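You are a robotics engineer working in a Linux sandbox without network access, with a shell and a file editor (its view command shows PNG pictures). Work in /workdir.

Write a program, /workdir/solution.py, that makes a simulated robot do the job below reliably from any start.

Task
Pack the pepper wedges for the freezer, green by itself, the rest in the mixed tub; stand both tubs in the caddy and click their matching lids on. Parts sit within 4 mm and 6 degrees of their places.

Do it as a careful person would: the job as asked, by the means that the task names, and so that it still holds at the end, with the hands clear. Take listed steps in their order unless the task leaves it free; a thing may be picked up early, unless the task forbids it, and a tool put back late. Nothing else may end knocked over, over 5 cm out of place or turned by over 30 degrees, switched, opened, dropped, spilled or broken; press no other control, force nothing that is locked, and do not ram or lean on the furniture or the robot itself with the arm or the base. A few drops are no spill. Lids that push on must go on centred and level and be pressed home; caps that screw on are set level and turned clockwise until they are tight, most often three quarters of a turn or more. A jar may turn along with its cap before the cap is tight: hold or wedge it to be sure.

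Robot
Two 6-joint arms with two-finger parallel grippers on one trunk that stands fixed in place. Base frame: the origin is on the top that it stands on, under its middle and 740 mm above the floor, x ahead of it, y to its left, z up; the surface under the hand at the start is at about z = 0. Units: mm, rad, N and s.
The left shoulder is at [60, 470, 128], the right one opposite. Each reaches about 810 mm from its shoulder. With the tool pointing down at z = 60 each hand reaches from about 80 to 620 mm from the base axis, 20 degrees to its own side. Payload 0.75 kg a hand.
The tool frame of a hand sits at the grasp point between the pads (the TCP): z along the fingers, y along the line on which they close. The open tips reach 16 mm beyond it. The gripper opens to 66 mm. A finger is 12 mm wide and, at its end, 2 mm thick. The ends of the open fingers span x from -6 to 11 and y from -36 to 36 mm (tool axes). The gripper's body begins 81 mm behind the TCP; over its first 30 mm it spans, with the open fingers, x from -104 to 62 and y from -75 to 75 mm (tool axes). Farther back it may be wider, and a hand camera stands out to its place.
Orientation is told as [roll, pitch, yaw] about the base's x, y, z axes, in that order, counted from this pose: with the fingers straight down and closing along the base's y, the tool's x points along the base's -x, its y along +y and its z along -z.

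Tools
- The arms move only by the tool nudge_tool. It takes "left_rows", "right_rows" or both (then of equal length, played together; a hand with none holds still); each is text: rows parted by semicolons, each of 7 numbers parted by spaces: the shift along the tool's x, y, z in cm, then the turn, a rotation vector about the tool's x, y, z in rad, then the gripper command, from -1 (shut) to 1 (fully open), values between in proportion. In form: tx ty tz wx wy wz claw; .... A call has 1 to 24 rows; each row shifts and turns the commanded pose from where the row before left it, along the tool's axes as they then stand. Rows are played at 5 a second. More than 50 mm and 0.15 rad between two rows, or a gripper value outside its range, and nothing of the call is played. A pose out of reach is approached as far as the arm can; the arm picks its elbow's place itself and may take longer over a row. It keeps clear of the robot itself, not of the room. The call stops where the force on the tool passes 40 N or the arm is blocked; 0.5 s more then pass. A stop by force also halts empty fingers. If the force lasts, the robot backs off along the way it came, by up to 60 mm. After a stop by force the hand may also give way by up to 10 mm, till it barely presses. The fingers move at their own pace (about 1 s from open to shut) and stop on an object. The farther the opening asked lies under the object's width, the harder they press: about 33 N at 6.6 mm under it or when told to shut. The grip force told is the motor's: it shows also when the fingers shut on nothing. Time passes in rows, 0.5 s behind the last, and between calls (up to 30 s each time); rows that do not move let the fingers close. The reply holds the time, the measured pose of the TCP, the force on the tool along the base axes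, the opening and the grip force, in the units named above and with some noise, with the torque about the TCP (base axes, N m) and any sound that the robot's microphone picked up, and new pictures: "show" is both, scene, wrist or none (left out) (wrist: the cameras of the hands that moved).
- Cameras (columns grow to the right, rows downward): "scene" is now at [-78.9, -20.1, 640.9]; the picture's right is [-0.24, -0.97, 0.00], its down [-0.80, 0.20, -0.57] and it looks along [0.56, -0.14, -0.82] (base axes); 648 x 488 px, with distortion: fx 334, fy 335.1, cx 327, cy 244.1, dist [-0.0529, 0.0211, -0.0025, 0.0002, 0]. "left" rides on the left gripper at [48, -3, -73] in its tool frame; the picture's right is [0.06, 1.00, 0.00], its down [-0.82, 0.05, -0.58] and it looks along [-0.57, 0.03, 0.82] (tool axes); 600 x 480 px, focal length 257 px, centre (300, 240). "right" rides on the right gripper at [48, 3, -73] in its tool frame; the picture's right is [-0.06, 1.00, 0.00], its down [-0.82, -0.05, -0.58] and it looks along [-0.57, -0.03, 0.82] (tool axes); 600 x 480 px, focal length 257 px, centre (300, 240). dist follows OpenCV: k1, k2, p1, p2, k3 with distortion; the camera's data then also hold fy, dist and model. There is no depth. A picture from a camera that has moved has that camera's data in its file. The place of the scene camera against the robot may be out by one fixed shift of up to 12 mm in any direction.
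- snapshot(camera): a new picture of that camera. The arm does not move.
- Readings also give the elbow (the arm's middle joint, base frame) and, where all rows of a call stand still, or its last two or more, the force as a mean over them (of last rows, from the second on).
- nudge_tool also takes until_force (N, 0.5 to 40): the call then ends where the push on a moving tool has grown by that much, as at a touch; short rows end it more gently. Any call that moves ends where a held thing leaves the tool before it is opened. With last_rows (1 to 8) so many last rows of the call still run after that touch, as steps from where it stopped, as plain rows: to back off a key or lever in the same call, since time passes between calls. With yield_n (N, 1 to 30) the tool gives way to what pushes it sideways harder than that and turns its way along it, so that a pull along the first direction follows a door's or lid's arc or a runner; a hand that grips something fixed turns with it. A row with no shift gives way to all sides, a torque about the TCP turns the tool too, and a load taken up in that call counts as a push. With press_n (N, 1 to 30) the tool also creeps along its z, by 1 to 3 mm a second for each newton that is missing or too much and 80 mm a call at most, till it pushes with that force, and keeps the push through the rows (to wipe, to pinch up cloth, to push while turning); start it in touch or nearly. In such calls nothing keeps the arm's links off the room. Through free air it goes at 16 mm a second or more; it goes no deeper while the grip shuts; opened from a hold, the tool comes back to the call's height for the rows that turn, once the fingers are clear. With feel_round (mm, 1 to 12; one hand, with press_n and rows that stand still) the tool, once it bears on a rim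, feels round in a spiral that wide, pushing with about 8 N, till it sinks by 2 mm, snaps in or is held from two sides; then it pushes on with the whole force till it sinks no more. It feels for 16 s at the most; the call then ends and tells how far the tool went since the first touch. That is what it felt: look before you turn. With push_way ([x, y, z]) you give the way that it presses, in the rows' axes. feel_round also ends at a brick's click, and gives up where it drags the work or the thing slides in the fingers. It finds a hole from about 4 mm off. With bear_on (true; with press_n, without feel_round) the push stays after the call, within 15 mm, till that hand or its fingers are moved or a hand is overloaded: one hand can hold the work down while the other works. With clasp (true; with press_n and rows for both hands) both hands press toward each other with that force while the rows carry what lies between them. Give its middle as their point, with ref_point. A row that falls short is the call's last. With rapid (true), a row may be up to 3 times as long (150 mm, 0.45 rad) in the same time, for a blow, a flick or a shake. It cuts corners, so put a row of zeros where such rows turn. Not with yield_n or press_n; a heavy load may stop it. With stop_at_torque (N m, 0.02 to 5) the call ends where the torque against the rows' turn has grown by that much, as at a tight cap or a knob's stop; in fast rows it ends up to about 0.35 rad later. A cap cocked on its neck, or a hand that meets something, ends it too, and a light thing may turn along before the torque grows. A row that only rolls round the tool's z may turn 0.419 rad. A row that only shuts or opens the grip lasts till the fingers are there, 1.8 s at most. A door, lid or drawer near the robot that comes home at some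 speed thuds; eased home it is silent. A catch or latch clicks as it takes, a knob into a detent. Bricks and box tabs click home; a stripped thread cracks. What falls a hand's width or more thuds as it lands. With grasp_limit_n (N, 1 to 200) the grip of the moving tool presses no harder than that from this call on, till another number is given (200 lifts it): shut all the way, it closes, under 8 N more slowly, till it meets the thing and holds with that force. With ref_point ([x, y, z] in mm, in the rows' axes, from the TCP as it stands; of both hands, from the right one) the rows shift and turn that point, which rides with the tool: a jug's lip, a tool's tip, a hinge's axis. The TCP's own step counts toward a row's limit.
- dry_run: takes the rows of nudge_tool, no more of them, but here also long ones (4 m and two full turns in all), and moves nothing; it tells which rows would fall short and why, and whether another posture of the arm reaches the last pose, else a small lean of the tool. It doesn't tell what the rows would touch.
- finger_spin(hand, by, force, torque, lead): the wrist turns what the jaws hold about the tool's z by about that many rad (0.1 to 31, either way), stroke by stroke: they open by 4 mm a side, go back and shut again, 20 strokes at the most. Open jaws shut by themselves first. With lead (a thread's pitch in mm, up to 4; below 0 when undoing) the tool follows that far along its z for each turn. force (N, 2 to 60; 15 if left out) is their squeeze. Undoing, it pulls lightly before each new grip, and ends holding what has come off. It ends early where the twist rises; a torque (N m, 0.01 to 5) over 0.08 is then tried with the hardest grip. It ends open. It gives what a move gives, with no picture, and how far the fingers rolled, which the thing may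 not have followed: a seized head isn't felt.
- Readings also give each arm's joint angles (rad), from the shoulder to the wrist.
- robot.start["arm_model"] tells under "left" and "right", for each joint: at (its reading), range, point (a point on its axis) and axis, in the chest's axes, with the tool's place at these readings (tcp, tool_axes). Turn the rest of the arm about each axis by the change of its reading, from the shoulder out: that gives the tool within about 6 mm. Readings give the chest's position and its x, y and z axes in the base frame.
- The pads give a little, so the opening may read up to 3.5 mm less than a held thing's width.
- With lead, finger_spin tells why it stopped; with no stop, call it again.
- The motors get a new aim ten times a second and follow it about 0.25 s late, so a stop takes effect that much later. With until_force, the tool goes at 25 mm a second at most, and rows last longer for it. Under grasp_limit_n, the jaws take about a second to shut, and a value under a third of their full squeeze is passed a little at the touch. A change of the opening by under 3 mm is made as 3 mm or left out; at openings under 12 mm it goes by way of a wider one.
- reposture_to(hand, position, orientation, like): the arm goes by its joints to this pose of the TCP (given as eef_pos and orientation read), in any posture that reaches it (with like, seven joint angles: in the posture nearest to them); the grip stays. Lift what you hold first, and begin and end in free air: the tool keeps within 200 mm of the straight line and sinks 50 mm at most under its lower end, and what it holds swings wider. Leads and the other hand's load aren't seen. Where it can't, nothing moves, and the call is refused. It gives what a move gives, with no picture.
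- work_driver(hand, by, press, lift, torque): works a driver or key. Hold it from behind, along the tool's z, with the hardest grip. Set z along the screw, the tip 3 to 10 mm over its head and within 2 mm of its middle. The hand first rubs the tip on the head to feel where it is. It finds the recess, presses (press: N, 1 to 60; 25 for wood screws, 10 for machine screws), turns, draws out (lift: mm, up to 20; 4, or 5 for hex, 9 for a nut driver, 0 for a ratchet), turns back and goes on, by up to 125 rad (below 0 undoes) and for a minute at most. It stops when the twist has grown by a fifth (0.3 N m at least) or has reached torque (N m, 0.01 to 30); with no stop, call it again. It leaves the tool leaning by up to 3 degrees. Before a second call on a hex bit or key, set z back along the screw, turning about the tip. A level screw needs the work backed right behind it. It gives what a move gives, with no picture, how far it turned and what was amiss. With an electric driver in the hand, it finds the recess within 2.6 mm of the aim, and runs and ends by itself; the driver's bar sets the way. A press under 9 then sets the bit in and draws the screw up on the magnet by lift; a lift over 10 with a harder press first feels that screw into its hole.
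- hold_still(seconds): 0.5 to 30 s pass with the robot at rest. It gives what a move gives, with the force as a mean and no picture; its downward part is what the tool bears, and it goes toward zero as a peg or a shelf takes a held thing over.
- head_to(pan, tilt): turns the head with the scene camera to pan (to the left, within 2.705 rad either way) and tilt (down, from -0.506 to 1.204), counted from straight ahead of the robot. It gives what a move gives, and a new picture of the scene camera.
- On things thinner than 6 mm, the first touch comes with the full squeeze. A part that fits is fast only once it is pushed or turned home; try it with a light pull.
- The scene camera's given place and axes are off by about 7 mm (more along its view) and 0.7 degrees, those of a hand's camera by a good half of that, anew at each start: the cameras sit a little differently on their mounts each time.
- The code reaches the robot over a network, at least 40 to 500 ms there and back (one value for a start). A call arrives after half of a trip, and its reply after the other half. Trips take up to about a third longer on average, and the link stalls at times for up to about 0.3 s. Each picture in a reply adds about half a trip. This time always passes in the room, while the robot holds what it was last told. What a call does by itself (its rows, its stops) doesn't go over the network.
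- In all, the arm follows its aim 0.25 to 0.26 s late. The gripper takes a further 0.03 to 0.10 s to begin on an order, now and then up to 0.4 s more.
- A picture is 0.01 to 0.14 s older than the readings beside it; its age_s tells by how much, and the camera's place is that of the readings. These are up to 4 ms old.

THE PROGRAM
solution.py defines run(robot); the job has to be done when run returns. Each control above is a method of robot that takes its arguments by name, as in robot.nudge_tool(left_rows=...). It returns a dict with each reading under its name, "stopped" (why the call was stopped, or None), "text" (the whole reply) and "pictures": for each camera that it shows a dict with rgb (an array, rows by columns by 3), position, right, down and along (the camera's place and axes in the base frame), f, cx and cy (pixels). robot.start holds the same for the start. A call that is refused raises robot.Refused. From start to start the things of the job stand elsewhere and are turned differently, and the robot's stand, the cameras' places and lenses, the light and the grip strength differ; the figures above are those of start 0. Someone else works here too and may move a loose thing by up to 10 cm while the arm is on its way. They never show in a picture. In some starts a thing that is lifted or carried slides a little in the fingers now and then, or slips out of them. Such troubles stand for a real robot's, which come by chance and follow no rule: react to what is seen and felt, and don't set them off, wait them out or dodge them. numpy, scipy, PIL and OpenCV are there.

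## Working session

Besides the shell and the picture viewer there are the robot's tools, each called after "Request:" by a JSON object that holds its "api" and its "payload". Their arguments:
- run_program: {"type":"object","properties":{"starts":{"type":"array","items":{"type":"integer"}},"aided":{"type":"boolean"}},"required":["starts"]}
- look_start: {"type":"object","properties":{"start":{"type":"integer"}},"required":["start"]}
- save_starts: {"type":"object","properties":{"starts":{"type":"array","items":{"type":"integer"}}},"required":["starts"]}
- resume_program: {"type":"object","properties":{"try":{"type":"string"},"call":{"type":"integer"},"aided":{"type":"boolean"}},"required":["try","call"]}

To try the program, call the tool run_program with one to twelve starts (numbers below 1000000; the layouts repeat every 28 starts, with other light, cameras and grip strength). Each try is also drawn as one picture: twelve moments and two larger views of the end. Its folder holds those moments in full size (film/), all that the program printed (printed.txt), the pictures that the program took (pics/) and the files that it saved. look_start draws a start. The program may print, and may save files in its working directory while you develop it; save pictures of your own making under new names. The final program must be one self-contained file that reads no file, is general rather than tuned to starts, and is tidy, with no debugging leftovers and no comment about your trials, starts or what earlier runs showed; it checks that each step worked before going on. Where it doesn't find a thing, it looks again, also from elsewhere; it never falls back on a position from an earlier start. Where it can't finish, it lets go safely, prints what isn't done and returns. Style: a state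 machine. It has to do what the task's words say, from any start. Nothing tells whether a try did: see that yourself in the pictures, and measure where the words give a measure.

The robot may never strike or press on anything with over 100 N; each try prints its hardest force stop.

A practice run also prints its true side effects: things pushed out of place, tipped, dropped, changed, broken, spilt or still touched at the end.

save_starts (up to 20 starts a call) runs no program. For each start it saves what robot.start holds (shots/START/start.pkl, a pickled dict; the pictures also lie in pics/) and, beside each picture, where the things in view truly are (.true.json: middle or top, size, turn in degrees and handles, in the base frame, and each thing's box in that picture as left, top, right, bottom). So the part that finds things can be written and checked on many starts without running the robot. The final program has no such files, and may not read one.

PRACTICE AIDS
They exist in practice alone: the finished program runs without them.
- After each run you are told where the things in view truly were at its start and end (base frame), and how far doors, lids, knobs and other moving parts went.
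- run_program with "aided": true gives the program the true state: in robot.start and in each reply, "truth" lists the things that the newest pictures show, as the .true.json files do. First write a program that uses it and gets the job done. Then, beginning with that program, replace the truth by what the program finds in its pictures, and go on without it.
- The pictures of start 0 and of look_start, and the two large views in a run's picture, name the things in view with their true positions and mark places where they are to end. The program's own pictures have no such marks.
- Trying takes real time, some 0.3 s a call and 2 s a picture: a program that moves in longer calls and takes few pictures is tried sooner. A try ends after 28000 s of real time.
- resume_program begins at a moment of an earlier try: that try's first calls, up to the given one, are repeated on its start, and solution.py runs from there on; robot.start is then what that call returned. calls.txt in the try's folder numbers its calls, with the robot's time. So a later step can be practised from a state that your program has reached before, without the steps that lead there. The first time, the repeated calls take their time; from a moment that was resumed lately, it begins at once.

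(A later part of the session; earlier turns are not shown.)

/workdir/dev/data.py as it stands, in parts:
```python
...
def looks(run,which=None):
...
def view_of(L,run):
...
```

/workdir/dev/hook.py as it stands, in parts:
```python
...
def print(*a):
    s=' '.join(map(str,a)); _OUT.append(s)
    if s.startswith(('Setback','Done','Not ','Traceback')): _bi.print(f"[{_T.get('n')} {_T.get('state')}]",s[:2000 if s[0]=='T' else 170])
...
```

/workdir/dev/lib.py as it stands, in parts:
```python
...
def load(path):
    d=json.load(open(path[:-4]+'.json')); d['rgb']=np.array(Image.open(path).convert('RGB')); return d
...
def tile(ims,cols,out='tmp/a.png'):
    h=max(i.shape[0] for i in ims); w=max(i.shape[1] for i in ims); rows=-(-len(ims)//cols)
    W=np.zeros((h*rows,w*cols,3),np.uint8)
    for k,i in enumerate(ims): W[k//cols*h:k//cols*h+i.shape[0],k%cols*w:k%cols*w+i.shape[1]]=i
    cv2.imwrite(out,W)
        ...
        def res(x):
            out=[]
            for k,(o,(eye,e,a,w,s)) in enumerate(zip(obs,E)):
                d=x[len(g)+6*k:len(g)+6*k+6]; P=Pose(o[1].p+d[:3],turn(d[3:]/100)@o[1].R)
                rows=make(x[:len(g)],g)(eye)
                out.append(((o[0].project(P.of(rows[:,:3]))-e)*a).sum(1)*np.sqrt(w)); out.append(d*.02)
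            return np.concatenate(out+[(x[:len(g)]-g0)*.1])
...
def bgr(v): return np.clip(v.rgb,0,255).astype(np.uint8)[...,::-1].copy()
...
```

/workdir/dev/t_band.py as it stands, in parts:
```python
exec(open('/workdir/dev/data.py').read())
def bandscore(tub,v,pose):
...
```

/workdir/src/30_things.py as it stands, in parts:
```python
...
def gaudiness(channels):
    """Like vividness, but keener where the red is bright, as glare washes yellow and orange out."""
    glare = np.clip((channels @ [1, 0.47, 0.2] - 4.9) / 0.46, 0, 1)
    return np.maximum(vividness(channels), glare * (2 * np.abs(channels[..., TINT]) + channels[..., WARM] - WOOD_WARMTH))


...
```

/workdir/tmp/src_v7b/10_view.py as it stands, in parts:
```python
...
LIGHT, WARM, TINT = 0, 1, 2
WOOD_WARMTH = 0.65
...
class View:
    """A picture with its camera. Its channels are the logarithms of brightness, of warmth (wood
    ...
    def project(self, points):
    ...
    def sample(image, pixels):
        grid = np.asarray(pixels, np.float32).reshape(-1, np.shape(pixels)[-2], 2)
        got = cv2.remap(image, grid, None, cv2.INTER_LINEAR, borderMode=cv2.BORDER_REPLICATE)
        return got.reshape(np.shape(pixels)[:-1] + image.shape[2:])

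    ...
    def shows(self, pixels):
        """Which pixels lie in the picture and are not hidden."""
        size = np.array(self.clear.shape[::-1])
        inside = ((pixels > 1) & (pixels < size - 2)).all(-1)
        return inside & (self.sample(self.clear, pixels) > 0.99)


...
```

```bash
cd /workdir; awk '/^\[1[23][0-9]\] .*pick_wedge/{f=1} f{print} /^\[23[0-9]\]/{exit}' runs/029_start3020/trace.txt | cut -c1-200 | head -170
```

```text
[137] t=272 pick_wedge left ('green', array([465.8, 119.9,  12. ]))
     139 to [465.8 119.9 105. ] 2 miss [-1.8 -1.   1.4] 0.1 lean 0 tw -2.7 F [-16.6, 15.6, -4.3]
     level tilt [-3.  -0.5  0. ] rise 1.9 trust 3 merit 0.64
     wedge [466.4 120.4   6.9] axis z 0.0 crown z 1.0 misfit 0.5 (array([ 1.4, -2.6, -1.1]), [0.0, 15.0])
     143 to [471.9 138.7  67.6] 5 miss [ 1.3 -0.8 -1.7] 0.3 lean 16 tw 2.8 F [2.0, -1.4, 5.2]
     level tilt [-2.5 -1.3  0. ] rise 4.7 trust 8 merit 0.74
     wedge [463.9 121.5   6.9] axis z 0.0 crown z 1.0 misfit 0.3 (array([-1.1, -1.5, -1.1]), [0.0, 15.0])
     146 to [452.  138.5  60.7] 5 miss [-1.8  0.5 -1. ] 0.3 lean 24 tw -0.3 F [1.5, -1.3, 5.7]
Setback: OpenCV(4.12.0) /io/opencv/modules/imgproc/src/imgwarp.cpp:1713: error: (-215:Assertion failed) dst.cols < SHRT_MAX && dst.rows < SHRT_MAX && src.cols < SHRT_MAX && src.rows < SHRT_MAX in func

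[147] t=306 recover left 
     grip (39.6,) 39.6
     149 to [442.2 150.3  91.7] 1 miss [-0.9  2.4  0.5] 0.3 lean 24 tw -0.3 F [11.6, -9.6, -2.8]
[149] t=310 survey left 
     150 to [280. 490. 260.] 2 miss [-3.1  0.5 -0.4] 0.5 lean 0 tw -0.1 F [1.7, -2.4, -6.4]
     wedges [('g', 466, 120, 2), ('m', 240, 151, 4), ('g', 213, 98, 2)] leaflets [array([489.4, 535.2]), array([ 466.9, -148.1])]
[151] t=314 pick_wedge left ('mixed', array([239.5, 150.6,  12. ]))
     152 to [239.5 150.6 105. ] 2 miss [ 2.4 -1.4  1. ] 0.2 lean 0 tw -0.0 F [-5.5, 9.4, -0.9]
     level tilt [-3.4 -0.1  0. ] rise 1.4 trust 3 merit 0.76
     wedge [241.2 152.6  16.9] axis z 0.0 crown z 1.0 misfit 0.5 (array([ 5.2, -1.4, -1.1]), [10.0, 25.0])
     154 to [240.6 149.7  72.5] 2 miss [-0.5  0.1 -0.2] 0.4 lean 0 tw -0.7 F [0.6, -1.6, 5.8]
     level tilt [-3.1  0.2  0. ] rise 1.8 trust 3 merit 0.61
     wedge [240.1 151.9  16.9] axis z 0.0 crown z 1.0 misfit 0.5 (array([ 4.1, -2.1, -1.1]), [10.0, 25.0])
     156 to [239.8 149.   51.5] 1 miss [ 0.4  0.4 -1.4] 0.1 lean 0 tw -0.6 F [0.1, -1.1, 5.7]
     157 to [239.8 149.   34.5] 1 miss [0.5 1.2 0.8] 0.1 lean 0 tw -0.6 F [0.6, -1.1, 6.8]
     158 to [239.8 149.   30.5] 1 miss [0.4 1.  0.5] 0.3 lean 0 tw -0.6 F [1.1, -1.3, 6.2]
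     press (2, 1.2) None moved [-0.2  0.  -4.1] F [1.4, -0.3, 13.3]
     grip (0, 6) 25.2
     161 to [238.3 148.9  56.8] 1 miss [ 3.  -0.3 -0.4] 0.4 lean 0 tw -0.6 F [1.2, -1.0, -8.5]
[161] t=334 relay_wedge left 
     162 to [230.  -20.   45.5] 3 miss [-0.3  3.9 -5.3] 0.3 lean 0 tw -0.7 F [-3.3, 8.9, 1.9]
     163 to [230.  -20.   24.5] 1 miss [ 1.  -1.1  0.8] 0.3 lean 0 tw -0.7 F [-0.9, 5.7, 3.7]
     164 to [230.  -20.   20.5] 1 miss [-0.3  0.5 -1.4] 0.2 lean 0 tw -0.7 F [0.6, -0.5, 4.5]
     grip (33.0,) 33.0
     166 to [229.2 -18.   51.6] 1 miss [ 0.8 -1.7  3.1] 0.4 lean 1 tw -0.7 F [-0.5, -2.1, -7.7]
[166] t=343 pick_wedge left ('green', array([214.4,  94.5,  14.5]))
     167 to [214.4  94.5 105. ] 2 miss [1.9 1.3 0.8] 0.5 lean 0 tw -0.0 F [5.7, -14.5, 0.5]
     level tilt [-3.7 -0.4  0. ] rise 1.8 trust 2 merit 0.62
     wedge [222.   96.7  11.9] axis z 0.0 crown z 1.0 misfit 0.5 (array([ 4. , -2.3, -6.1]), [10.0, 25.0])
     169 to [224.1  94.5  72.5] 2 miss [1.4 0.2 0.8] 0.3 lean 0 tw 0.4 F [-0.6, -1.6, 5.6]
     level tilt [-3.3 -0.4  0. ] rise 1.4 trust 3 merit 0.70
     wedge [222.3  96.7  11.9] axis z 0.0 crown z 1.0 misfit 0.5 (array([ 4.3, -2.3, -6.1]), [10.0, 25.0])
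     171 to [224.4  94.6  51.5] 1 miss [ 1.  -0.1  1.2] 0.2 lean 0 tw 0.4 F [1.9, -1.5, 5.2]
     172 to [224.4  94.6  34.5] 1 miss [-0.7  0.4 -0.4] 0.3 lean 0 tw 0.4 F [0.2, -1.8, 4.1]
     173 to [224.4  94.6  30.5] 1 miss [-1.   1.4 -1.2] 0.6 lean 0 tw 0.4 F [-3.5, 10.1, 2.6]
     press (2, 1.2) None moved [ 0.6 -1.7 -3. ] F [-2.7, 5.5, 6.8]
     grip (0, 6) 30.7
     176 to [226.3  93.8  28.4] 1 miss [-1.1  0.2 -1.5] 0.5 lean 1 tw 0.4 F [1.7, -3.8, -0.9]
     grip (0, 6) 25.9
     178 to [225.2  93.9  57.2] 1 miss [-1.9  0.7 -0.9] 0.5 lean 0 tw 0.4 F [0.9, -0.7, -8.9]
[178] t=367 relay_wedge left 
     179 to [200.3 -49.9  49. ] 3 miss [ 0.2  0.2 -3.7] 0.3 lean 5 tw -0.6 F [0.8, -2.2, 4.4]
     180 to [200.7 -49.8  28. ] 1 miss [ 0.  -0.5 -2.3] 0.4 lean 5 tw -0.6 F [1.3, -2.2, 5.6]
     181 to [200.3 -49.9  24. ] 1 miss [ 0.2  1.5 -4.4] 0.1 lean 5 tw -0.6 F [7.0, -22.8, -2.1]
     grip (33.9,) 33.9
     183 to [203.7 -47.4  54.9] 1 miss [-0.3  0.4 -0.7] 0.1 lean 5 tw -0.6 F [-0.4, -4.1, -7.3]
[183] t=377 pick_wedge left ('green', array([465.7, 120.3,  12. ]))
     184 to [465.7 120.3 105. ] 2 miss [-3.2  2.1 -0.6] 0.5 lean 0 tw -1.5 F [-16.5, 14.3, -3.5]
     level tilt [-3.3 -0.8  0. ] rise 1.2 trust 4 merit 0.75
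     wedge [473.6 119.1   6.9] axis z 0.0 crown z 1.0 misfit 0.5 (array([ 3.6, -1.9, -1.1]), [0.0, 15.0])
     188 to [480.7 136.8  67.6] 5 miss [-2.9 -2.4  0.6] 0.6 lean 16 tw 2.7 F [-1.2, 1.3, 3.9]
     level tilt [-2.7 -1.5  0. ] rise 5.0 trust 10 merit 0.71
     wedge [469.1 120.2   6.9] axis z 0.0 crown z 1.0 misfit 0.3 (array([-0.9, -0.8, -1.1]), [0.0, 15.0])
     191 to [458.5 114.1  60.5] 5 miss [ 2.3 -1.5 -0.9] 0.6 lean 16 tw 1.4 F [2.1, -2.0, 4.8]
     wedge [479.7 120.8   6.9] axis z 0.0 crown z 1.0 misfit 0.7 (array([ 9.7, -0.2, -1.1]), [0.0, 15.0])
     194 to [470.4 136.9  60.8] 3 miss [ 1.1  1.5 -0.7] 0.2 lean 16 tw 2.7 F [1.9, -1.2, 5.1]
     wedge [469.2 117.3   6.9] axis z 0.0 crown z 1.0 misfit 0.3 (array([-0.8, -3.7, -1.1]), [0.0, 15.0])
     197 to [458.6 111.2  60.5] 3 miss [ 0.9 -1.5  2.3] 0.1 lean 16 tw 1.4 F [0.7, -2.2, 5.0]
     wedge [479.8 121.2   6.9] axis z 0.0 crown z 1.0 misfit 0.7 (array([ 9.8,  0.2, -1.1]), [0.0, 15.0])
     200 to [470.5 137.3  60.8] 3 miss [ 1.1  0.9 -2. ] 0.2 lean 16 tw 2.7 F [1.1, -1.5, 4.9]
     wedge [469.2 117.3   6.9] axis z 0.0 crown z 1.0 misfit 0.3 (array([-0.8, -3.7, -1.1]), [0.0, 15.0])
Setback: the grasp keeps shifting
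[201] t=423 recover left 
     grip (49.9,) 49.9
     203 to [466.1 147.1  91.5] 1 miss [0.4 1.3 2.2] 0.1 lean 16 tw 2.7 F [0.7, -1.5, -7.4]
[203] t=427 survey left 
     204 to [280. 490. 260.] 2 miss [-3.1 -1.2 -3. ] 0.3 lean 0 tw -0.1 F [4.9, 0.0, -3.6]
     wedges [('g', 472, 118, 3), ('g', 198, -51, 6), ('m', 228, -23, 6)] leaflets [array([489.4, 535.2]), array([ 467. , -148.3])]
[205] t=433 pick_wedge right ('green', array([197.9, -51.1,  12. ]))
     206 to [197.9 -51.1 105. ] 2 miss [-0.3 -1.1 -2.9] 1.2 lean 0 tw -0.0 F [-5.4, -16.3, -3.1]
     wedge [206.5 -55.    6.9] axis z 0.0 crown z 1.0 misfit 0.5 (array([  6.5, -10. ,  -1.1]), [0.0, 15.0])
     208 to [207.5 -52.2  62.5] 2 miss [0.9 1.4 0. ] 0.2 lean 0 tw -0.0 F [0.6, 3.7, 5.3]
     wedge [206.2 -55.2   6.9] axis z 0.0 crown z 1.0 misfit 0.5 (array([  6.2, -10.2,  -1.1]), [0.0, 15.0])
     210 to [207.4 -52.4  41.5] 1 miss [ 0.2 -0.5 -4.8] 0.2 lean 0 tw -0.1 F [-0.3, 0.9, 5.3]
     211 to [207.4 -52.4  24.5] 1 miss [ 0.9  0.4 -3.1] 0.6 lean 0 tw -0.1 F [1.3, 3.3, 5.7]
     press (2, 1.2) None moved [-0.1  0.3 -4.4] F [2.1, 5.8, 13.1]
     grip (0, 6) 37.4
     214 to [209.1 -52.2  18.8] 1 miss [-1.  -0.6 -1.9] 0.3 lean 0 tw -0.1 F [4.0, 10.4, 0.2]
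     grip (0, 6) 25.6
     216 to [207.5 -52.7  47.3] 1 miss [-0.2  0.1 -3.8] 0.3 lean 0 tw -0.1 F [-0.2, -2.3, -8.2]
[216] t=456 drop_wedge right 
     217 to [ 145.8 -305.3  125. ] 2 miss [ 0.6 -0.  -3.1] 0.5 lean 0 tw -0.0 F [3.6, 10.4, 1.7]
     level tilt [-0.3 -0.8  0. ] rise 2.3 trust 5 merit 0.54
     sight green tub True [ 148.6 -306.8   -0.3] [  2.6 -11.8] merit 0.54 
     219 to [ 157.2 -289.8   82.7] 1 miss [ 0.4 -1.9 -1.5] 0.4 lean 0 tw 0.0 F [1.3, 1.0, 6.7]
     220 to [ 157.2 -289.8   44.7] 1 miss [-2.  -0.3 -0.2] 0.6 lean 0 tw 0.0 F [2.9, 1.1, 6.2]
     grip (33.6,) 33.5
     222 to [ 155.6 -289.6  124.7] 1 miss [-0.9 -1.3 -0.3] 0.1 lean 1 tw 0.0 F [-1.0, 1.2, -8.6]
     level tilt [-0.5 -0.2  0. ] rise 1.4 trust 8 merit 0.66
     sight green tub True [ 148.4 -307.     0.3] [  2.4 -12. ] merit 0.66 
[223] t=468 pick_wedge right ('mixed', array([228.3, -22.9,  12. ]))
     224 to [228.3 -22.9 105. ] 2 miss [ 2.5  0.6 -2.5] 0.4 lean 0 tw -0.0 F [-6.1, -17.6, -4.4]
     wedge [235.8 -26.    6.9] axis z 0.0 crown z 1.0 misfit 0.4 (array([  6.8, -10. ,  -1.1]), [0.0, 15.0])
     226 to [237.1 -23.3  62.5] 2 miss [ 0.2  1.7 -0.2] 0.4 lean 0 tw -0.1 F [0.6, 4.7, 4.5]
     wedge [235.3 -26.3   6.9] axis z 0.0 crown z 1.0 misfit 0.4 (array([  6.3, -10.3,  -1.1]), [0.0, 15.0])
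     228 to [236.6 -23.6  41.5] 1 miss [-1.  -0.8 -3.3] 0.6 lean 0 tw -0.1 F [1.1, 4.6, 5.2]
     229 to [236.6 -23.6  24.5] 1 miss [ 0.2 -0.5 -2.1] 0.1 lean 0 tw -0.1 F [1.6, 4.3, 5.1]
     230 to [236.6 -23.6  20.5] 1 miss [-0.4 -1.  -2.7] 0.6 lean 0 tw -0.1 F [-3.3, -11.9, 1.2]
     press (2, 1.2) None moved [-0.2  1.  -0.7] F [0.4, -2.5, 9.3]
     grip (0, 6) 25.4
     233 to [233.4 -21.9  47. ] 1 miss [ 0.4 -2.  -1.7] 0.4 lean 0 tw -0.1 F [-1.6, -1.1, -8.6]
[233] t=485 drop_wedge right 
```

```bash
cd /workdir; awk '/^\[2[4-9][0-9]\] .*pick_wedge/{f=1} f{print} /^\[36[0-9]\]/{exit}' runs/029_start3020/trace.txt | cut -c1-200 | tail -62; cat > dev/t_x.py <<'EOF'
exec(open('/workdir/dev/data.py').read())
run='runs/029_start3020'; ims=[]
for L in looks(run):
    if L['n'] in(140,144,147,189,192,195):
        v=view_of(L,run); im=bgr(v)
        vivid=(gaudiness(v.channels) > 0.33 + 5 / (v.rgb.max(-1) + 1)) & (v.clear > 0)
        cs,_=cv2.findContours(vivid.astype(np.uint8),cv2.RETR_LIST,cv2.CHAIN_APPROX_NONE); cv2.drawContours(im,cs,-1,(255,0,255),1)
        cv2.putText(im,str(L['n']),(3,12),0,.45,(0,255,255)); ims.append(im)
tile(ims,3)
EOF
python3 dev/t_x.py
```

```text
[492] t=1075 pick_lid right 
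     493 to [ 246.3 -448.5   71.2] 3 miss [ 0.2  1.6 -1.2] 0.4 lean 0 tw -0.0 F [1.9, 1.1, 6.8]
     level tilt [-1.9 -2.4  0. ] rise 2.8 trust 3 merit 0.87
     sight mixed tub's lid True [ 244.2 -449.2   -0.3] [-0.8 -2.2] merit 0.87 
     495 to [ 247.2 -448.9   50.2] 1 miss [ 0.3 -0.5  0.4] 0.2 lean 0 tw -0.0 F [0.5, 1.4, 7.4]
     496 to [ 247.2 -448.9   32.2] 1 miss [-0.4  1.9  1. ] 0.4 lean 0 tw -0.0 F [1.1, 1.6, 7.7]
     497 to [ 247.2 -448.9   28.2] 1 miss [-1.   0.2  1.6] 0.5 lean 0 tw -0.0 F [0.9, 2.0, 6.7]
     grip (0, 200) 11.9
     499 to [ 246.2 -448.8   59.3] 1 miss [0.1 0.3 0.2] 0.5 lean 0 tw -0.0 F [0.3, 2.5, -11.0]
[499] t=1088 press_lid right 
     500 to [ 275.6 -331.4  120. ] 5 miss [ 1.1 -0.6 -1. ] 0.5 lean 0 tw 0.1 F [-8.6, -7.0, -3.6]
     grip (25.8,) 25.9
     grip (0,) 0.0
Setback: INJECTED slip of mixed tub's lid at [ 277. -332.  119.] share 0.55
[502] t=1095 recover right 
     grip (0,) 0.0
     grip (8.0,) 8.0
     505 to [ 276.5 -332.   138.9] 1 miss [-0.   0.2  1.1] 0.2 lean 0 tw 0.1 F [0.5, -0.2, -10.4]
[505] t=1099 survey right 
     506 to [ 280. -490.  260.] 2 miss [-1.4  1.9 -1.1] 0.6 lean 0 tw 0.1 F [-8.1, 2.0, -10.2]
     wedges [('g', 471, 115, 3)] leaflets [array([489.3, 535. ]), array([ 470.6, -153.7])]
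[507] t=1103 sight_lid right 
     508 to [ 270.8 -332.7  140. ] 2 miss [ 2.6 -0.4 -0.9] 0.3 lean 0 tw -0.0 F [2.2, 1.2, 6.7]
     sight mixed tub's lid True [ 274.5 -337.7    0. ] [-0.5 -8.7] merit 0.99 
[509] t=1106 sight_lid right 
     510 to [ 274.5 -337.7   95. ] 2 miss [ 2.1  0.6 -2.2] 0.1 lean 0 tw -0.0 F [2.9, 2.1, 6.5]
     level tilt [-1.8 -1.3  0. ] rise 3.5 trust 2 merit 0.89
     sight mixed tub's lid True [ 275.  -336.5   -1.8] [-0.  -7.5] merit 0.89 
[511] t=1108 sight_tub right 
     512 to [ 317.1 -171.2  108.2] 2 miss [ 0.1 -3.7 -0.6] 0.9 lean 0 tw 0.7 F [-9.0, -10.9, -2.3]
     sight mixed tub True [ 317.  -174.3    3.6] [ 3.  -9.3] merit 0.72 
[513] t=1111 pick_lid right 
     514 to [ 277.2 -334.5   70.7] 3 miss [ 0.5  2.1 -1.7] 0.7 lean 0 tw 0.2 F [0.6, 0.7, 6.6]
     level tilt [-1.8 -1.4  0. ] rise 3.3 trust 3 merit 0.85
     sight mixed tub's lid True [ 275.6 -336.7   -1.4] [ 0.6 -7.7] merit 0.85 
     516 to [ 277.8 -334.7   49.1] 1 miss [ 0.3  0.1 -0.2] 0.3 lean 0 tw 0.2 F [0.9, 3.0, 6.4]
     517 to [ 277.8 -334.7   31.1] 1 miss [-0.  -0.1 -0.8] 0.3 lean 0 tw 0.2 F [4.0, 0.6, 5.4]
     518 to [ 277.8 -334.7   27.1] 1 miss [-0.2 -0.5 -0. ] 0.3 lean 0 tw 0.2 F [2.6, 0.5, 8.9]
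     grip (0, 200) 11.9
     520 to [ 277.4 -334.8   57. ] 1 miss [-1.7 -0.2  1.4] 0.2 lean 0 tw 0.2 F [-1.7, -0.5, -9.0]
[520] t=1123 press_lid right 
     521 to [ 317.2 -174.9  107.6] 2 miss [ 0.8 -1.6 -0.4] 0.4 lean 1 tw 0.7 F [-9.5, -11.3, -2.7]
     load shift [ 2.6 -0.2  0.3] [-0.6  1.2  0. ]
     523 to [ 317.1 -174.5  102.7] 1 miss [0.1 0.1 1.9] 0.3 lean 1 tw 0.7 F [10.0, 11.4, -0.2]
     524 to [ 317.1 -174.5   97.7] 1 miss [ 0.7 -0.7 -0.1] 0.2 lean 1 tw 0.7 F [1.7, 2.6, 5.0]
     525 to [ 317.1 -174.5   93.7] 1 miss [ 0.2 -1.5 -1. ] 0.0 lean 1 tw 0.7 F [2.9, 1.4, 5.3]
     526 to [ 317.1 -174.5   90.7] 1 miss [-0.4  0.1 -1.1] 0.1 lean 1 tw 0.7 F [-0.2, -1.8, 4.3]
     527 to [ 317.1 -174.5   81.7] 1 miss [-0.4  0.2  1.3] 0.2 lean 1 tw 0.7 F [2.0, 2.6, 9.3]
     press (5, 1) None moved [ 0.6  0.4 -0.7] F [-1.9, -3.1, 5.3]
   ! 529 nudge_tool None snap
     press (15, 2) None moved [ 0.9  2.  -4.4] F [3.2, 3.5, 17.7]
     press (1, 1) None moved [-1.9 -2.5  0.1] F [-3.8, -4.9, 2.1]
     grip (19.8,) 19.9
     532 to [ 316.5 -175.2  118.1] 1 miss [-2.  -2.4 -7. ] 1.5 lean 1 tw 0.7 F [-0.9, -0.5, -8.2]
[532] t=1144 check_lid right 
     533 to [ 317.2 -174.9  137.6] 1 miss [-0.1 -1.6 -4.9] 0.8 lean 1 tw 0.7 F [-0.8, -1.3, -8.5]
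[534] t=1146 survey right 
     535 to [ 280. -490.  260.] 2 miss [-1.1  3.5 -0.1] 0.5 lean 0 tw 0.1 F [0.2, 1.0, -8.7]
     wedges [('g', 470, 115, 2)] leaflets [array([489.4, 535. ]), array([ 470.6, -153.6])]
[536] t=1151 withdraw right 
Not done: 1 wedges lie loose
Not confirmed: only 2 wedges were seen going into the green tub.
```

View /workdir/tmp/a.png

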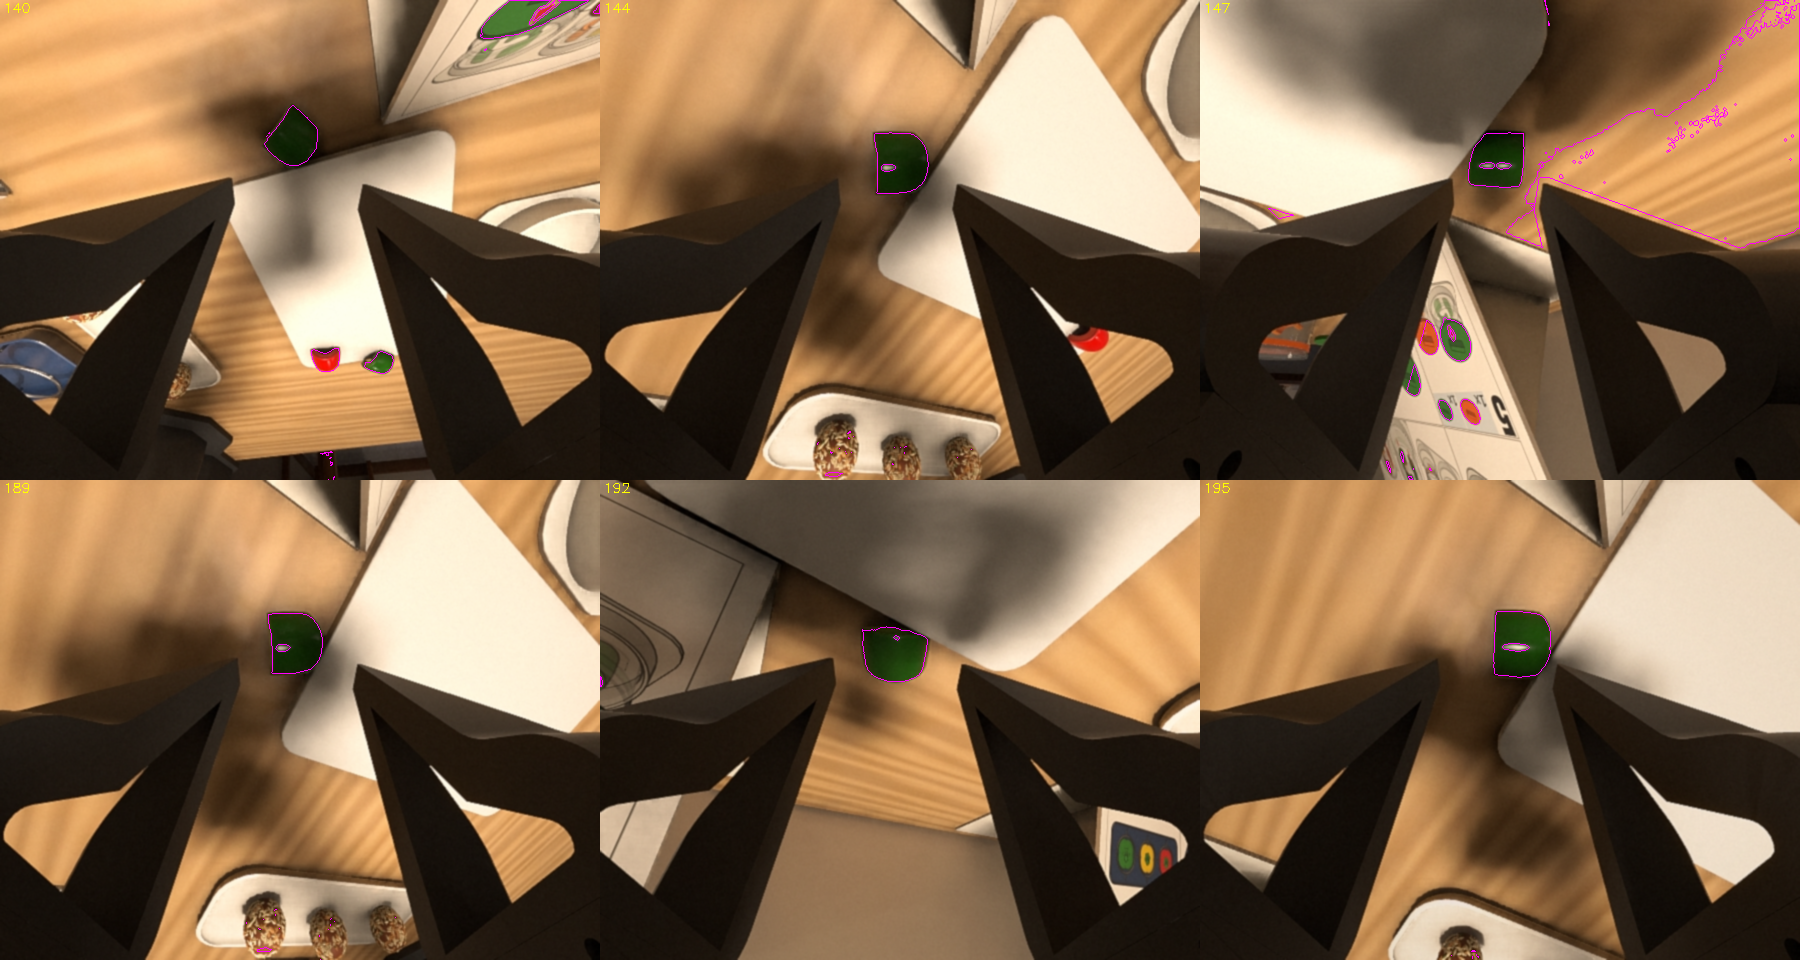

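```bash
cd /workdir; grep -n "t=.*pick_wedge left ('green', array(\[4" runs/029_start3020/trace.txt; awk '/^\[33[0-9]\] .*pick_wedge/{f=1} f{print} /^\[35[3-9]\]/{exit}' runs/029_start3020/trace.txt | cut -c1-200 | head -50; cat > dev/t_cast.py <<'EOF'
exec(open('/workdir/dev/lib.py').read())
W0=WOOD_SAMPLES.copy(); res=[]
for run in sorted(glob.glob('runs/02[0-9]_start*')):
    for side in('left','right','scene'):
        R=[]
        for f in sorted(glob.glob(run+f'/pics/*_{side}.png')):
            WOOD_SAMPLES=W0[:2]; v=View(load(f)); px=v.project(W0); top=v.sample(v.channels,px)[v.shows(px)]
            wood=top[(top[:,LIGHT]>4)&(np.abs(top[:,WARM]-WOOD_WARMTH)<.33)&(np.abs(top[:,TINT])<.15)]
            R.append((f,wood[:,1:].copy()))
        res.append((run,side,R))
pickle.dump(res,open('tmp/cast.pkl','wb'))
EOF
time python3 dev/t_cast.py
```

```text
172:[137] t=272 pick_wedge left ('green', array([465.8, 119.9,  12. ]))
228:[183] t=377 pick_wedge left ('green', array([465.7, 120.3,  12. ]))
294:[241] t=502 pick_wedge left ('green', array([471.8, 118.3,  12. ]))
316:[264] t=566 pick_wedge left ('green', array([471.8, 118.3,  12. ]))
338:[287] t=630 pick_wedge left ('green', array([471.8, 118.3,  12. ]))
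360:[310] t=695 pick_wedge left ('green', array([471.8, 118.3,  12. ]))
382:[333] t=760 pick_wedge left ('green', array([471.6, 118.1,  12. ]))
[333] t=760 pick_wedge left ('green', array([471.6, 118.1,  12. ]))
     335 to [471.6 118.1 105. ] 2 miss [-0.7  0.3 -1.1] 0.2 lean 2 tw -2.7 F [-16.2, 14.2, -3.4]
     level tilt [-3.  -0.6  0. ] rise 2.1 trust 9 merit 0.70
     wedge [471.9 118.4   6.9] axis z 0.0 crown z 1.0 misfit 0.6 (array([ 1.9, -2.6, -1.1]), [0.0, 15.0])
     339 to [479.  136.1  67.6] 5 miss [-0.1  4.  -1.9] 0.1 lean 16 tw 2.7 F [-5.8, 3.2, 1.9]
     level tilt [-2.8 -1.6  0. ] rise 5.0 trust 10 merit 0.66
     wedge [469.6 120.    6.9] axis z 0.0 crown z 1.0 misfit 0.3 (array([-0.4, -1. , -1.1]), [0.0, 15.0])
     342 to [459.  113.9  60.5] 5 miss [-1.  -1.2  1.2] 0.5 lean 16 tw 1.4 F [0.9, -0.7, 4.4]
     wedge [480.2 121.    6.9] axis z 0.0 crown z 1.0 misfit 0.7 (array([10.2,  0. , -1.1]), [0.0, 15.0])
     345 to [483.  124.4  61.7] 3 miss [ 2.2  1.2 -4.3] 0.4 lean 8 tw -2.0 F [-5.4, 3.6, 2.0]
     level tilt [-3.3 -0.7  0. ] rise 3.6 trust 14 merit 0.68
     wedge [471.  118.6   6.9] axis z 0.0 crown z 1.0 misfit 0.5 (array([ 1. , -2.4, -1.1]), [0.0, 15.0])
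     347 to [472.3 119.6  40.3] 1 miss [-0.1 -0.1 -1.6] 0.3 lean 8 tw -1.9 F [19.1, -13.8, -1.0]
     348 to [470.4 118.2  23.4] 1 miss [ 1.3 -0.2  1.3] 0.1 lean 8 tw -1.9 F [2.0, -0.3, 7.3]
     349 to [469.9 117.9  19.5] 1 miss [1.7 0.1 1.5] 0.4 lean 8 tw -1.9 F [10.6, -7.0, 9.7]
     press (2, 1.2) None moved [-0.5  0.1 -0.1] F [-2.6, 4.2, 5.0]
     grip (0, 6) 31.5
   ! 352 nudge_tool stopped in row 4 (left hand): the held thing left the tool; the commanded pose is now the measured one None
Setback: the left hand stopped in row 4 (left hand): the held thing left the tool; the commanded pose is now the measured one
[352] t=814 recover left 
     grip (0,) 0.0
     grip (8.0,) 8.0
     355 to [474.2 121.7  93.8] 1 miss [-0.1 -1.5  0.1] 0.3 lean 8 tw -1.9 F [-1.4, 0.1, -6.8]
[355] t=819 survey left 
real	0m50.790s
user	0m45.880s
sys	0m3.111s
```

```bash
cd /workdir; cat > dev/t_cast2.py <<'EOF'
import pickle,numpy as np
np.set_printoptions(linewidth=200,suppress=True,precision=2)
res=pickle.load(open('tmp/cast.pkl','rb'))
def a(w): return np.median(w,0)
def b(w):
    w=w[w[:,0]>np.percentile(w[:,0],90)-0.2]; return np.median(w,0)
def c(w):
    w=w[w[:,0]>np.percentile(w[:,0],90)-0.25]; return np.median(w,0)
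for name,fn in(('median',a),('cluster.2',b),('cluster.25',c)):
    D=[];bad=[];few=0;casts=[]
    for run,side,R in res:
        E=[(f,fn(w)) for f,w in R if len(w)>40]; few+=len(R)-len(E)
        m=np.median([e for f,e in E],0); casts.append(m)
        D+=[e-m for f,e in E]; bad+=[(f[5:],np.round(e[0]-m[0],2)) for f,e in E if abs(e[0]-m[0])>.12]
    D=np.array(D); print(name,len(D),'few',few,'warm',np.percentile(D[:,0],[0,.5,1,5,50,95,99,99.5,100]),'tint',np.percentile(D[:,1],[0,1,50,99,100]),len(bad)); print('  casts',np.percentile(np.array(casts)[:,0],[0,5,50,95,100]))
    print('  ',[(f,float(x)) for f,x in bad][:14])
EOF
python3 dev/t_cast2.py
```

```text
median 3262 few 39 warm [-0.3  -0.14 -0.11 -0.07  0.    0.04  0.08  0.09  0.12] tint [-0.06 -0.04  0.    0.03  0.05] 30
  casts [0.37 0.53 0.68 0.76 0.87]
   [('020_start11/pics/115_right.png', -0.15000000596046448), ('020_start11/pics/287_right.png', -0.15000000596046448), ('020_start11/pics/316_right.png', -0.14000000059604645), ('021_start11/pics/245_right.png', -0.15000000596046448), ('021_start11/pics/275_right.png', -0.12999999523162842), ('021_start12/pics/388_right.png', -0.12999999523162842), ('021_start16/pics/025_right.png', -0.1599999964237213), ('021_start16/pics/040_right.png', -0.11999999731779099), ('021_start16/pics/182_right.png', -0.14000000059604645), ('021_start16/pics/188_right.png', -0.12999999523162842), ('021_start16/pics/200_right.png', -0.11999999731779099), ('021_start16/pics/205_right.png', -0.15000000596046448), ('021_start16/pics/217_right.png', -0.11999999731779099), ('021_start16/pics/223_right.png', -0.15000000596046448)]
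cluster.2 3262 few 39 warm [-0.13 -0.12 -0.11 -0.06  0.    0.05  0.11  0.13  0.19] tint [-0.06 -0.04  0.    0.03  0.05] 33
  casts [0.37 0.58 0.7  0.79 0.92]
   [('020_start6/pics/125_right.png', 0.12999999523162842), ('020_start6/pics/130_right.png', 0.11999999731779099), ('020_start6/pics/198_right.png', 0.14000000059604645), ('020_start6/pics/233_right.png', 0.12999999523162842), ('020_start6/pics/270_right.png', 0.12999999523162842), ('020_start9/pics/015_right.png', 0.11999999731779099), ('020_start9/pics/155_right.png', 0.15000000596046448), ('020_start9/pics/168_right.png', 0.11999999731779099), ('021_start19/pics/357_right.png', -0.11999999731779099), ('022_start19/pics/284_right.png', -0.11999999731779099), ('025_start23/pics/144_right.png', -0.11999999731779099), ('025_start23/pics/163_right.png', -0.12999999523162842), ('025_start23/pics/216_right.png', -0.11999999731779099), ('025_start23/pics/234_right.png', -0.11999999731779099)]
cluster.25 3262 few 39 warm [-0.14 -0.1  -0.09 -0.05  0.    0.04  0.11  0.14  0.18] tint [-0.06 -0.04  0.    0.03  0.05] 29
  casts [0.37 0.55 0.69 0.78 0.91]
   [('020_start9/pics/155_right.png', 0.15000000596046448), ('021_start16/pics/205_right.png', -0.11999999731779099), ('021_start16/pics/223_right.png', -0.11999999731779099), ('021_start16/pics/269_right.png', -0.14000000059604645), ('021_start19/pics/357_right.png', -0.11999999731779099), ('025_start23/pics/015_right.png', 0.12999999523162842), ('025_start23/pics/081_right.png', 0.17000000178813934), ('025_start23/pics/155_right.png', 0.11999999731779099), ('025_start23/pics/245_right.png', 0.1599999964237213), ('025_start23/pics/280_right.png', 0.12999999523162842), ('025_start23/pics/282_right.png', 0.14000000059604645), ('025_start23/pics/314_right.png', 0.14000000059604645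), ('025_start23/pics/360_right.png', 0.15000000596046448), ('025_start23/pics/406_right.png', 0.15000000596046448)]
```

```bash
cd /workdir; cat > dev/t_cast3.py <<'EOF'
import pickle,numpy as np
np.set_printoptions(linewidth=200,suppress=True,precision=2)
res=pickle.load(open('tmp/cast.pkl','rb'))
def c(w,k):
    w=w[w[:,0]>np.percentile(w[:,0],90)-k]; return np.median(w,0)
for k in(.28,.32,.36,9):
    D=[]
    for run,side,R in res:
        E=[c(w,k) for f,w in R if len(w)>40]; m=np.median(E,0); D+=[e-m for e in E]
    print(k,np.percentile(np.array(D)[:,0],[0,.1,.5,1,5,50,95,99,99.5,100]))
T=[(float(np.median([np.median(w[:,0]) for f,w in R if len(w)>40])),run,side,len(R),sum(len(w)<=40 for f,w in R),R[0][0]) for run,side,R in res]
for t in sorted(T)[:8]+sorted(T)[-4:]: print(t)
EOF
python3 dev/t_cast3.py
```

```text
0.28 [-0.14 -0.13 -0.11 -0.09 -0.05  0.    0.04  0.1   0.11  0.18]
0.32 [-0.15 -0.14 -0.11 -0.1  -0.06  0.    0.04  0.09  0.1   0.17]
0.36 [-0.2  -0.15 -0.12 -0.1  -0.06  0.    0.04  0.08  0.09  0.17]
9 [-0.3  -0.16 -0.14 -0.11 -0.07  0.    0.04  0.08  0.09  0.12]
(0.36658287048339844, 'runs/027_start2009', 'right', 53, 9, 'runs/027_start2009/pics/000_right.png')
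(0.4869380593299866, 'runs/028_start1023', 'left', 12, 0, 'runs/028_start1023/pics/000_left.png')
(0.5053420662879944, 'runs/027_start2009', 'left', 12, 3, 'runs/027_start2009/pics/000_left.png')
(0.5060893297195435, 'runs/022_start14', 'right', 49, 0, 'runs/022_start14/pics/000_right.png')
(0.5074335932731628, 'runs/028_start1023', 'scene', 13, 0, 'runs/028_start1023/pics/000_scene.png')
(0.5093885660171509, 'runs/027_start2009', 'scene', 11, 0, 'runs/027_start2009/pics/000_scene.png')
(0.5293170809745789, 'runs/028_start1023', 'right', 61, 2, 'runs/028_start1023/pics/000_right.png')
(0.5403510332107544, 'runs/027_start2006', 'right', 48, 1, 'runs/027_start2006/pics/000_right.png')
(0.7816932201385498, 'runs/026_start2001', 'left', 14, 0, 'runs/026_start2001/pics/000_left.png')
(0.7824578881263733, 'runs/029_start3020', 'left', 55, 0, 'runs/029_start3020/pics/000_left.png')
(0.8159439563751221, 'runs/026_start2002', 'left', 8, 0, 'runs/026_start2002/pics/000_left.png')
(0.8682163953781128, 'runs/026_start2004', 'scene', 8, 0, 'runs/026_start2004/pics/000_scene.png')
```

```bash
cd /workdir; cat > dev/t_cast4.py <<'EOF'
exec(open('/workdir/dev/lib.py').read())
W0=WOOD_SAMPLES.copy(); WOOD_SAMPLES=W0[:2]; ims=[]; T=[]
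fs=sorted(glob.glob('runs/02[0-9]_start*/pics/000_*.png'))+sorted(glob.glob('shots/*/pics/000_*.png'))
for f in fs:
    v=View(load(f)); px=v.project(W0); top=v.sample(v.channels,px)[v.shows(px)]
    top=top[(top[:,LIGHT]>4)&(np.abs(top[:,TINT])<.25),1:]
    e=np.percentile(top[:,0],70); wood=top[np.abs(top[:,0]-e)<.2]; m=np.median(wood,0); white=top[top[:,0]<m[0]-.25]
    T.append((m[0],m[1],e,len(top),len(wood)/len(top),m[0]-np.median(white[:,0]) if len(white)>10 else np.nan,f))
A=np.array([t[:6] for t in T]); print(len(A))
for k,n in enumerate('warm tint p70 n share contrast'.split()): print(n,np.nanpercentile(A[:,k],[0,1,5,50,95,99,100]))
for t in sorted(T)[:5]+sorted(T)[-3:]: print(np.array(t[:6]),t[6])
tile([cv2.imread(f) for f in ['runs/027_start2009/pics/000_right.png','runs/027_start2009/pics/000_left.png','runs/027_start2009/pics/000_scene.png']+[t[6] for t in sorted(T)[-3:]]],3)
EOF
python3 dev/t_cast4.py
```

```text
324
warm [0.34 0.47 0.54 0.67 0.76 0.82 0.94]
tint [-0.07 -0.05 -0.03  0.    0.04  0.06  0.07]
p70 [0.34 0.43 0.55 0.67 0.77 0.81 0.95]
n [ 209.    501.69  664.65  977.   2243.85 2264.77 2291.  ]
share [0.34 0.35 0.4  0.59 0.69 0.78 0.8 ]
contrast [0.35 0.42 0.45 0.5  0.54 0.56 0.63]
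[  0.34  -0.03   0.34 660.     0.5    0.49] runs/027_start2009/pics/000_right.png
[  0.44   0.01   0.39 756.     0.4    0.47] runs/028_start1023/pics/000_left.png
[  0.44   0.01   0.39 756.     0.4    0.47] shots/1023/pics/000_left.png
[  0.47  -0.07   0.49 683.     0.67   0.46] shots/1017/pics/000_right.png
[  0.47  -0.01   0.43 702.     0.39   0.45] shots/1037/pics/000_left.png
[  0.83  -0.02   0.81 732.     0.48   0.54] runs/026_start2002/pics/000_left.png
[  0.83   0.05   0.87 700.     0.6    0.49] shots/1019/pics/000_right.png
[   0.94    0.06    0.95 2205.      0.61    0.5 ] runs/026_start2004/pics/000_scene.png
```

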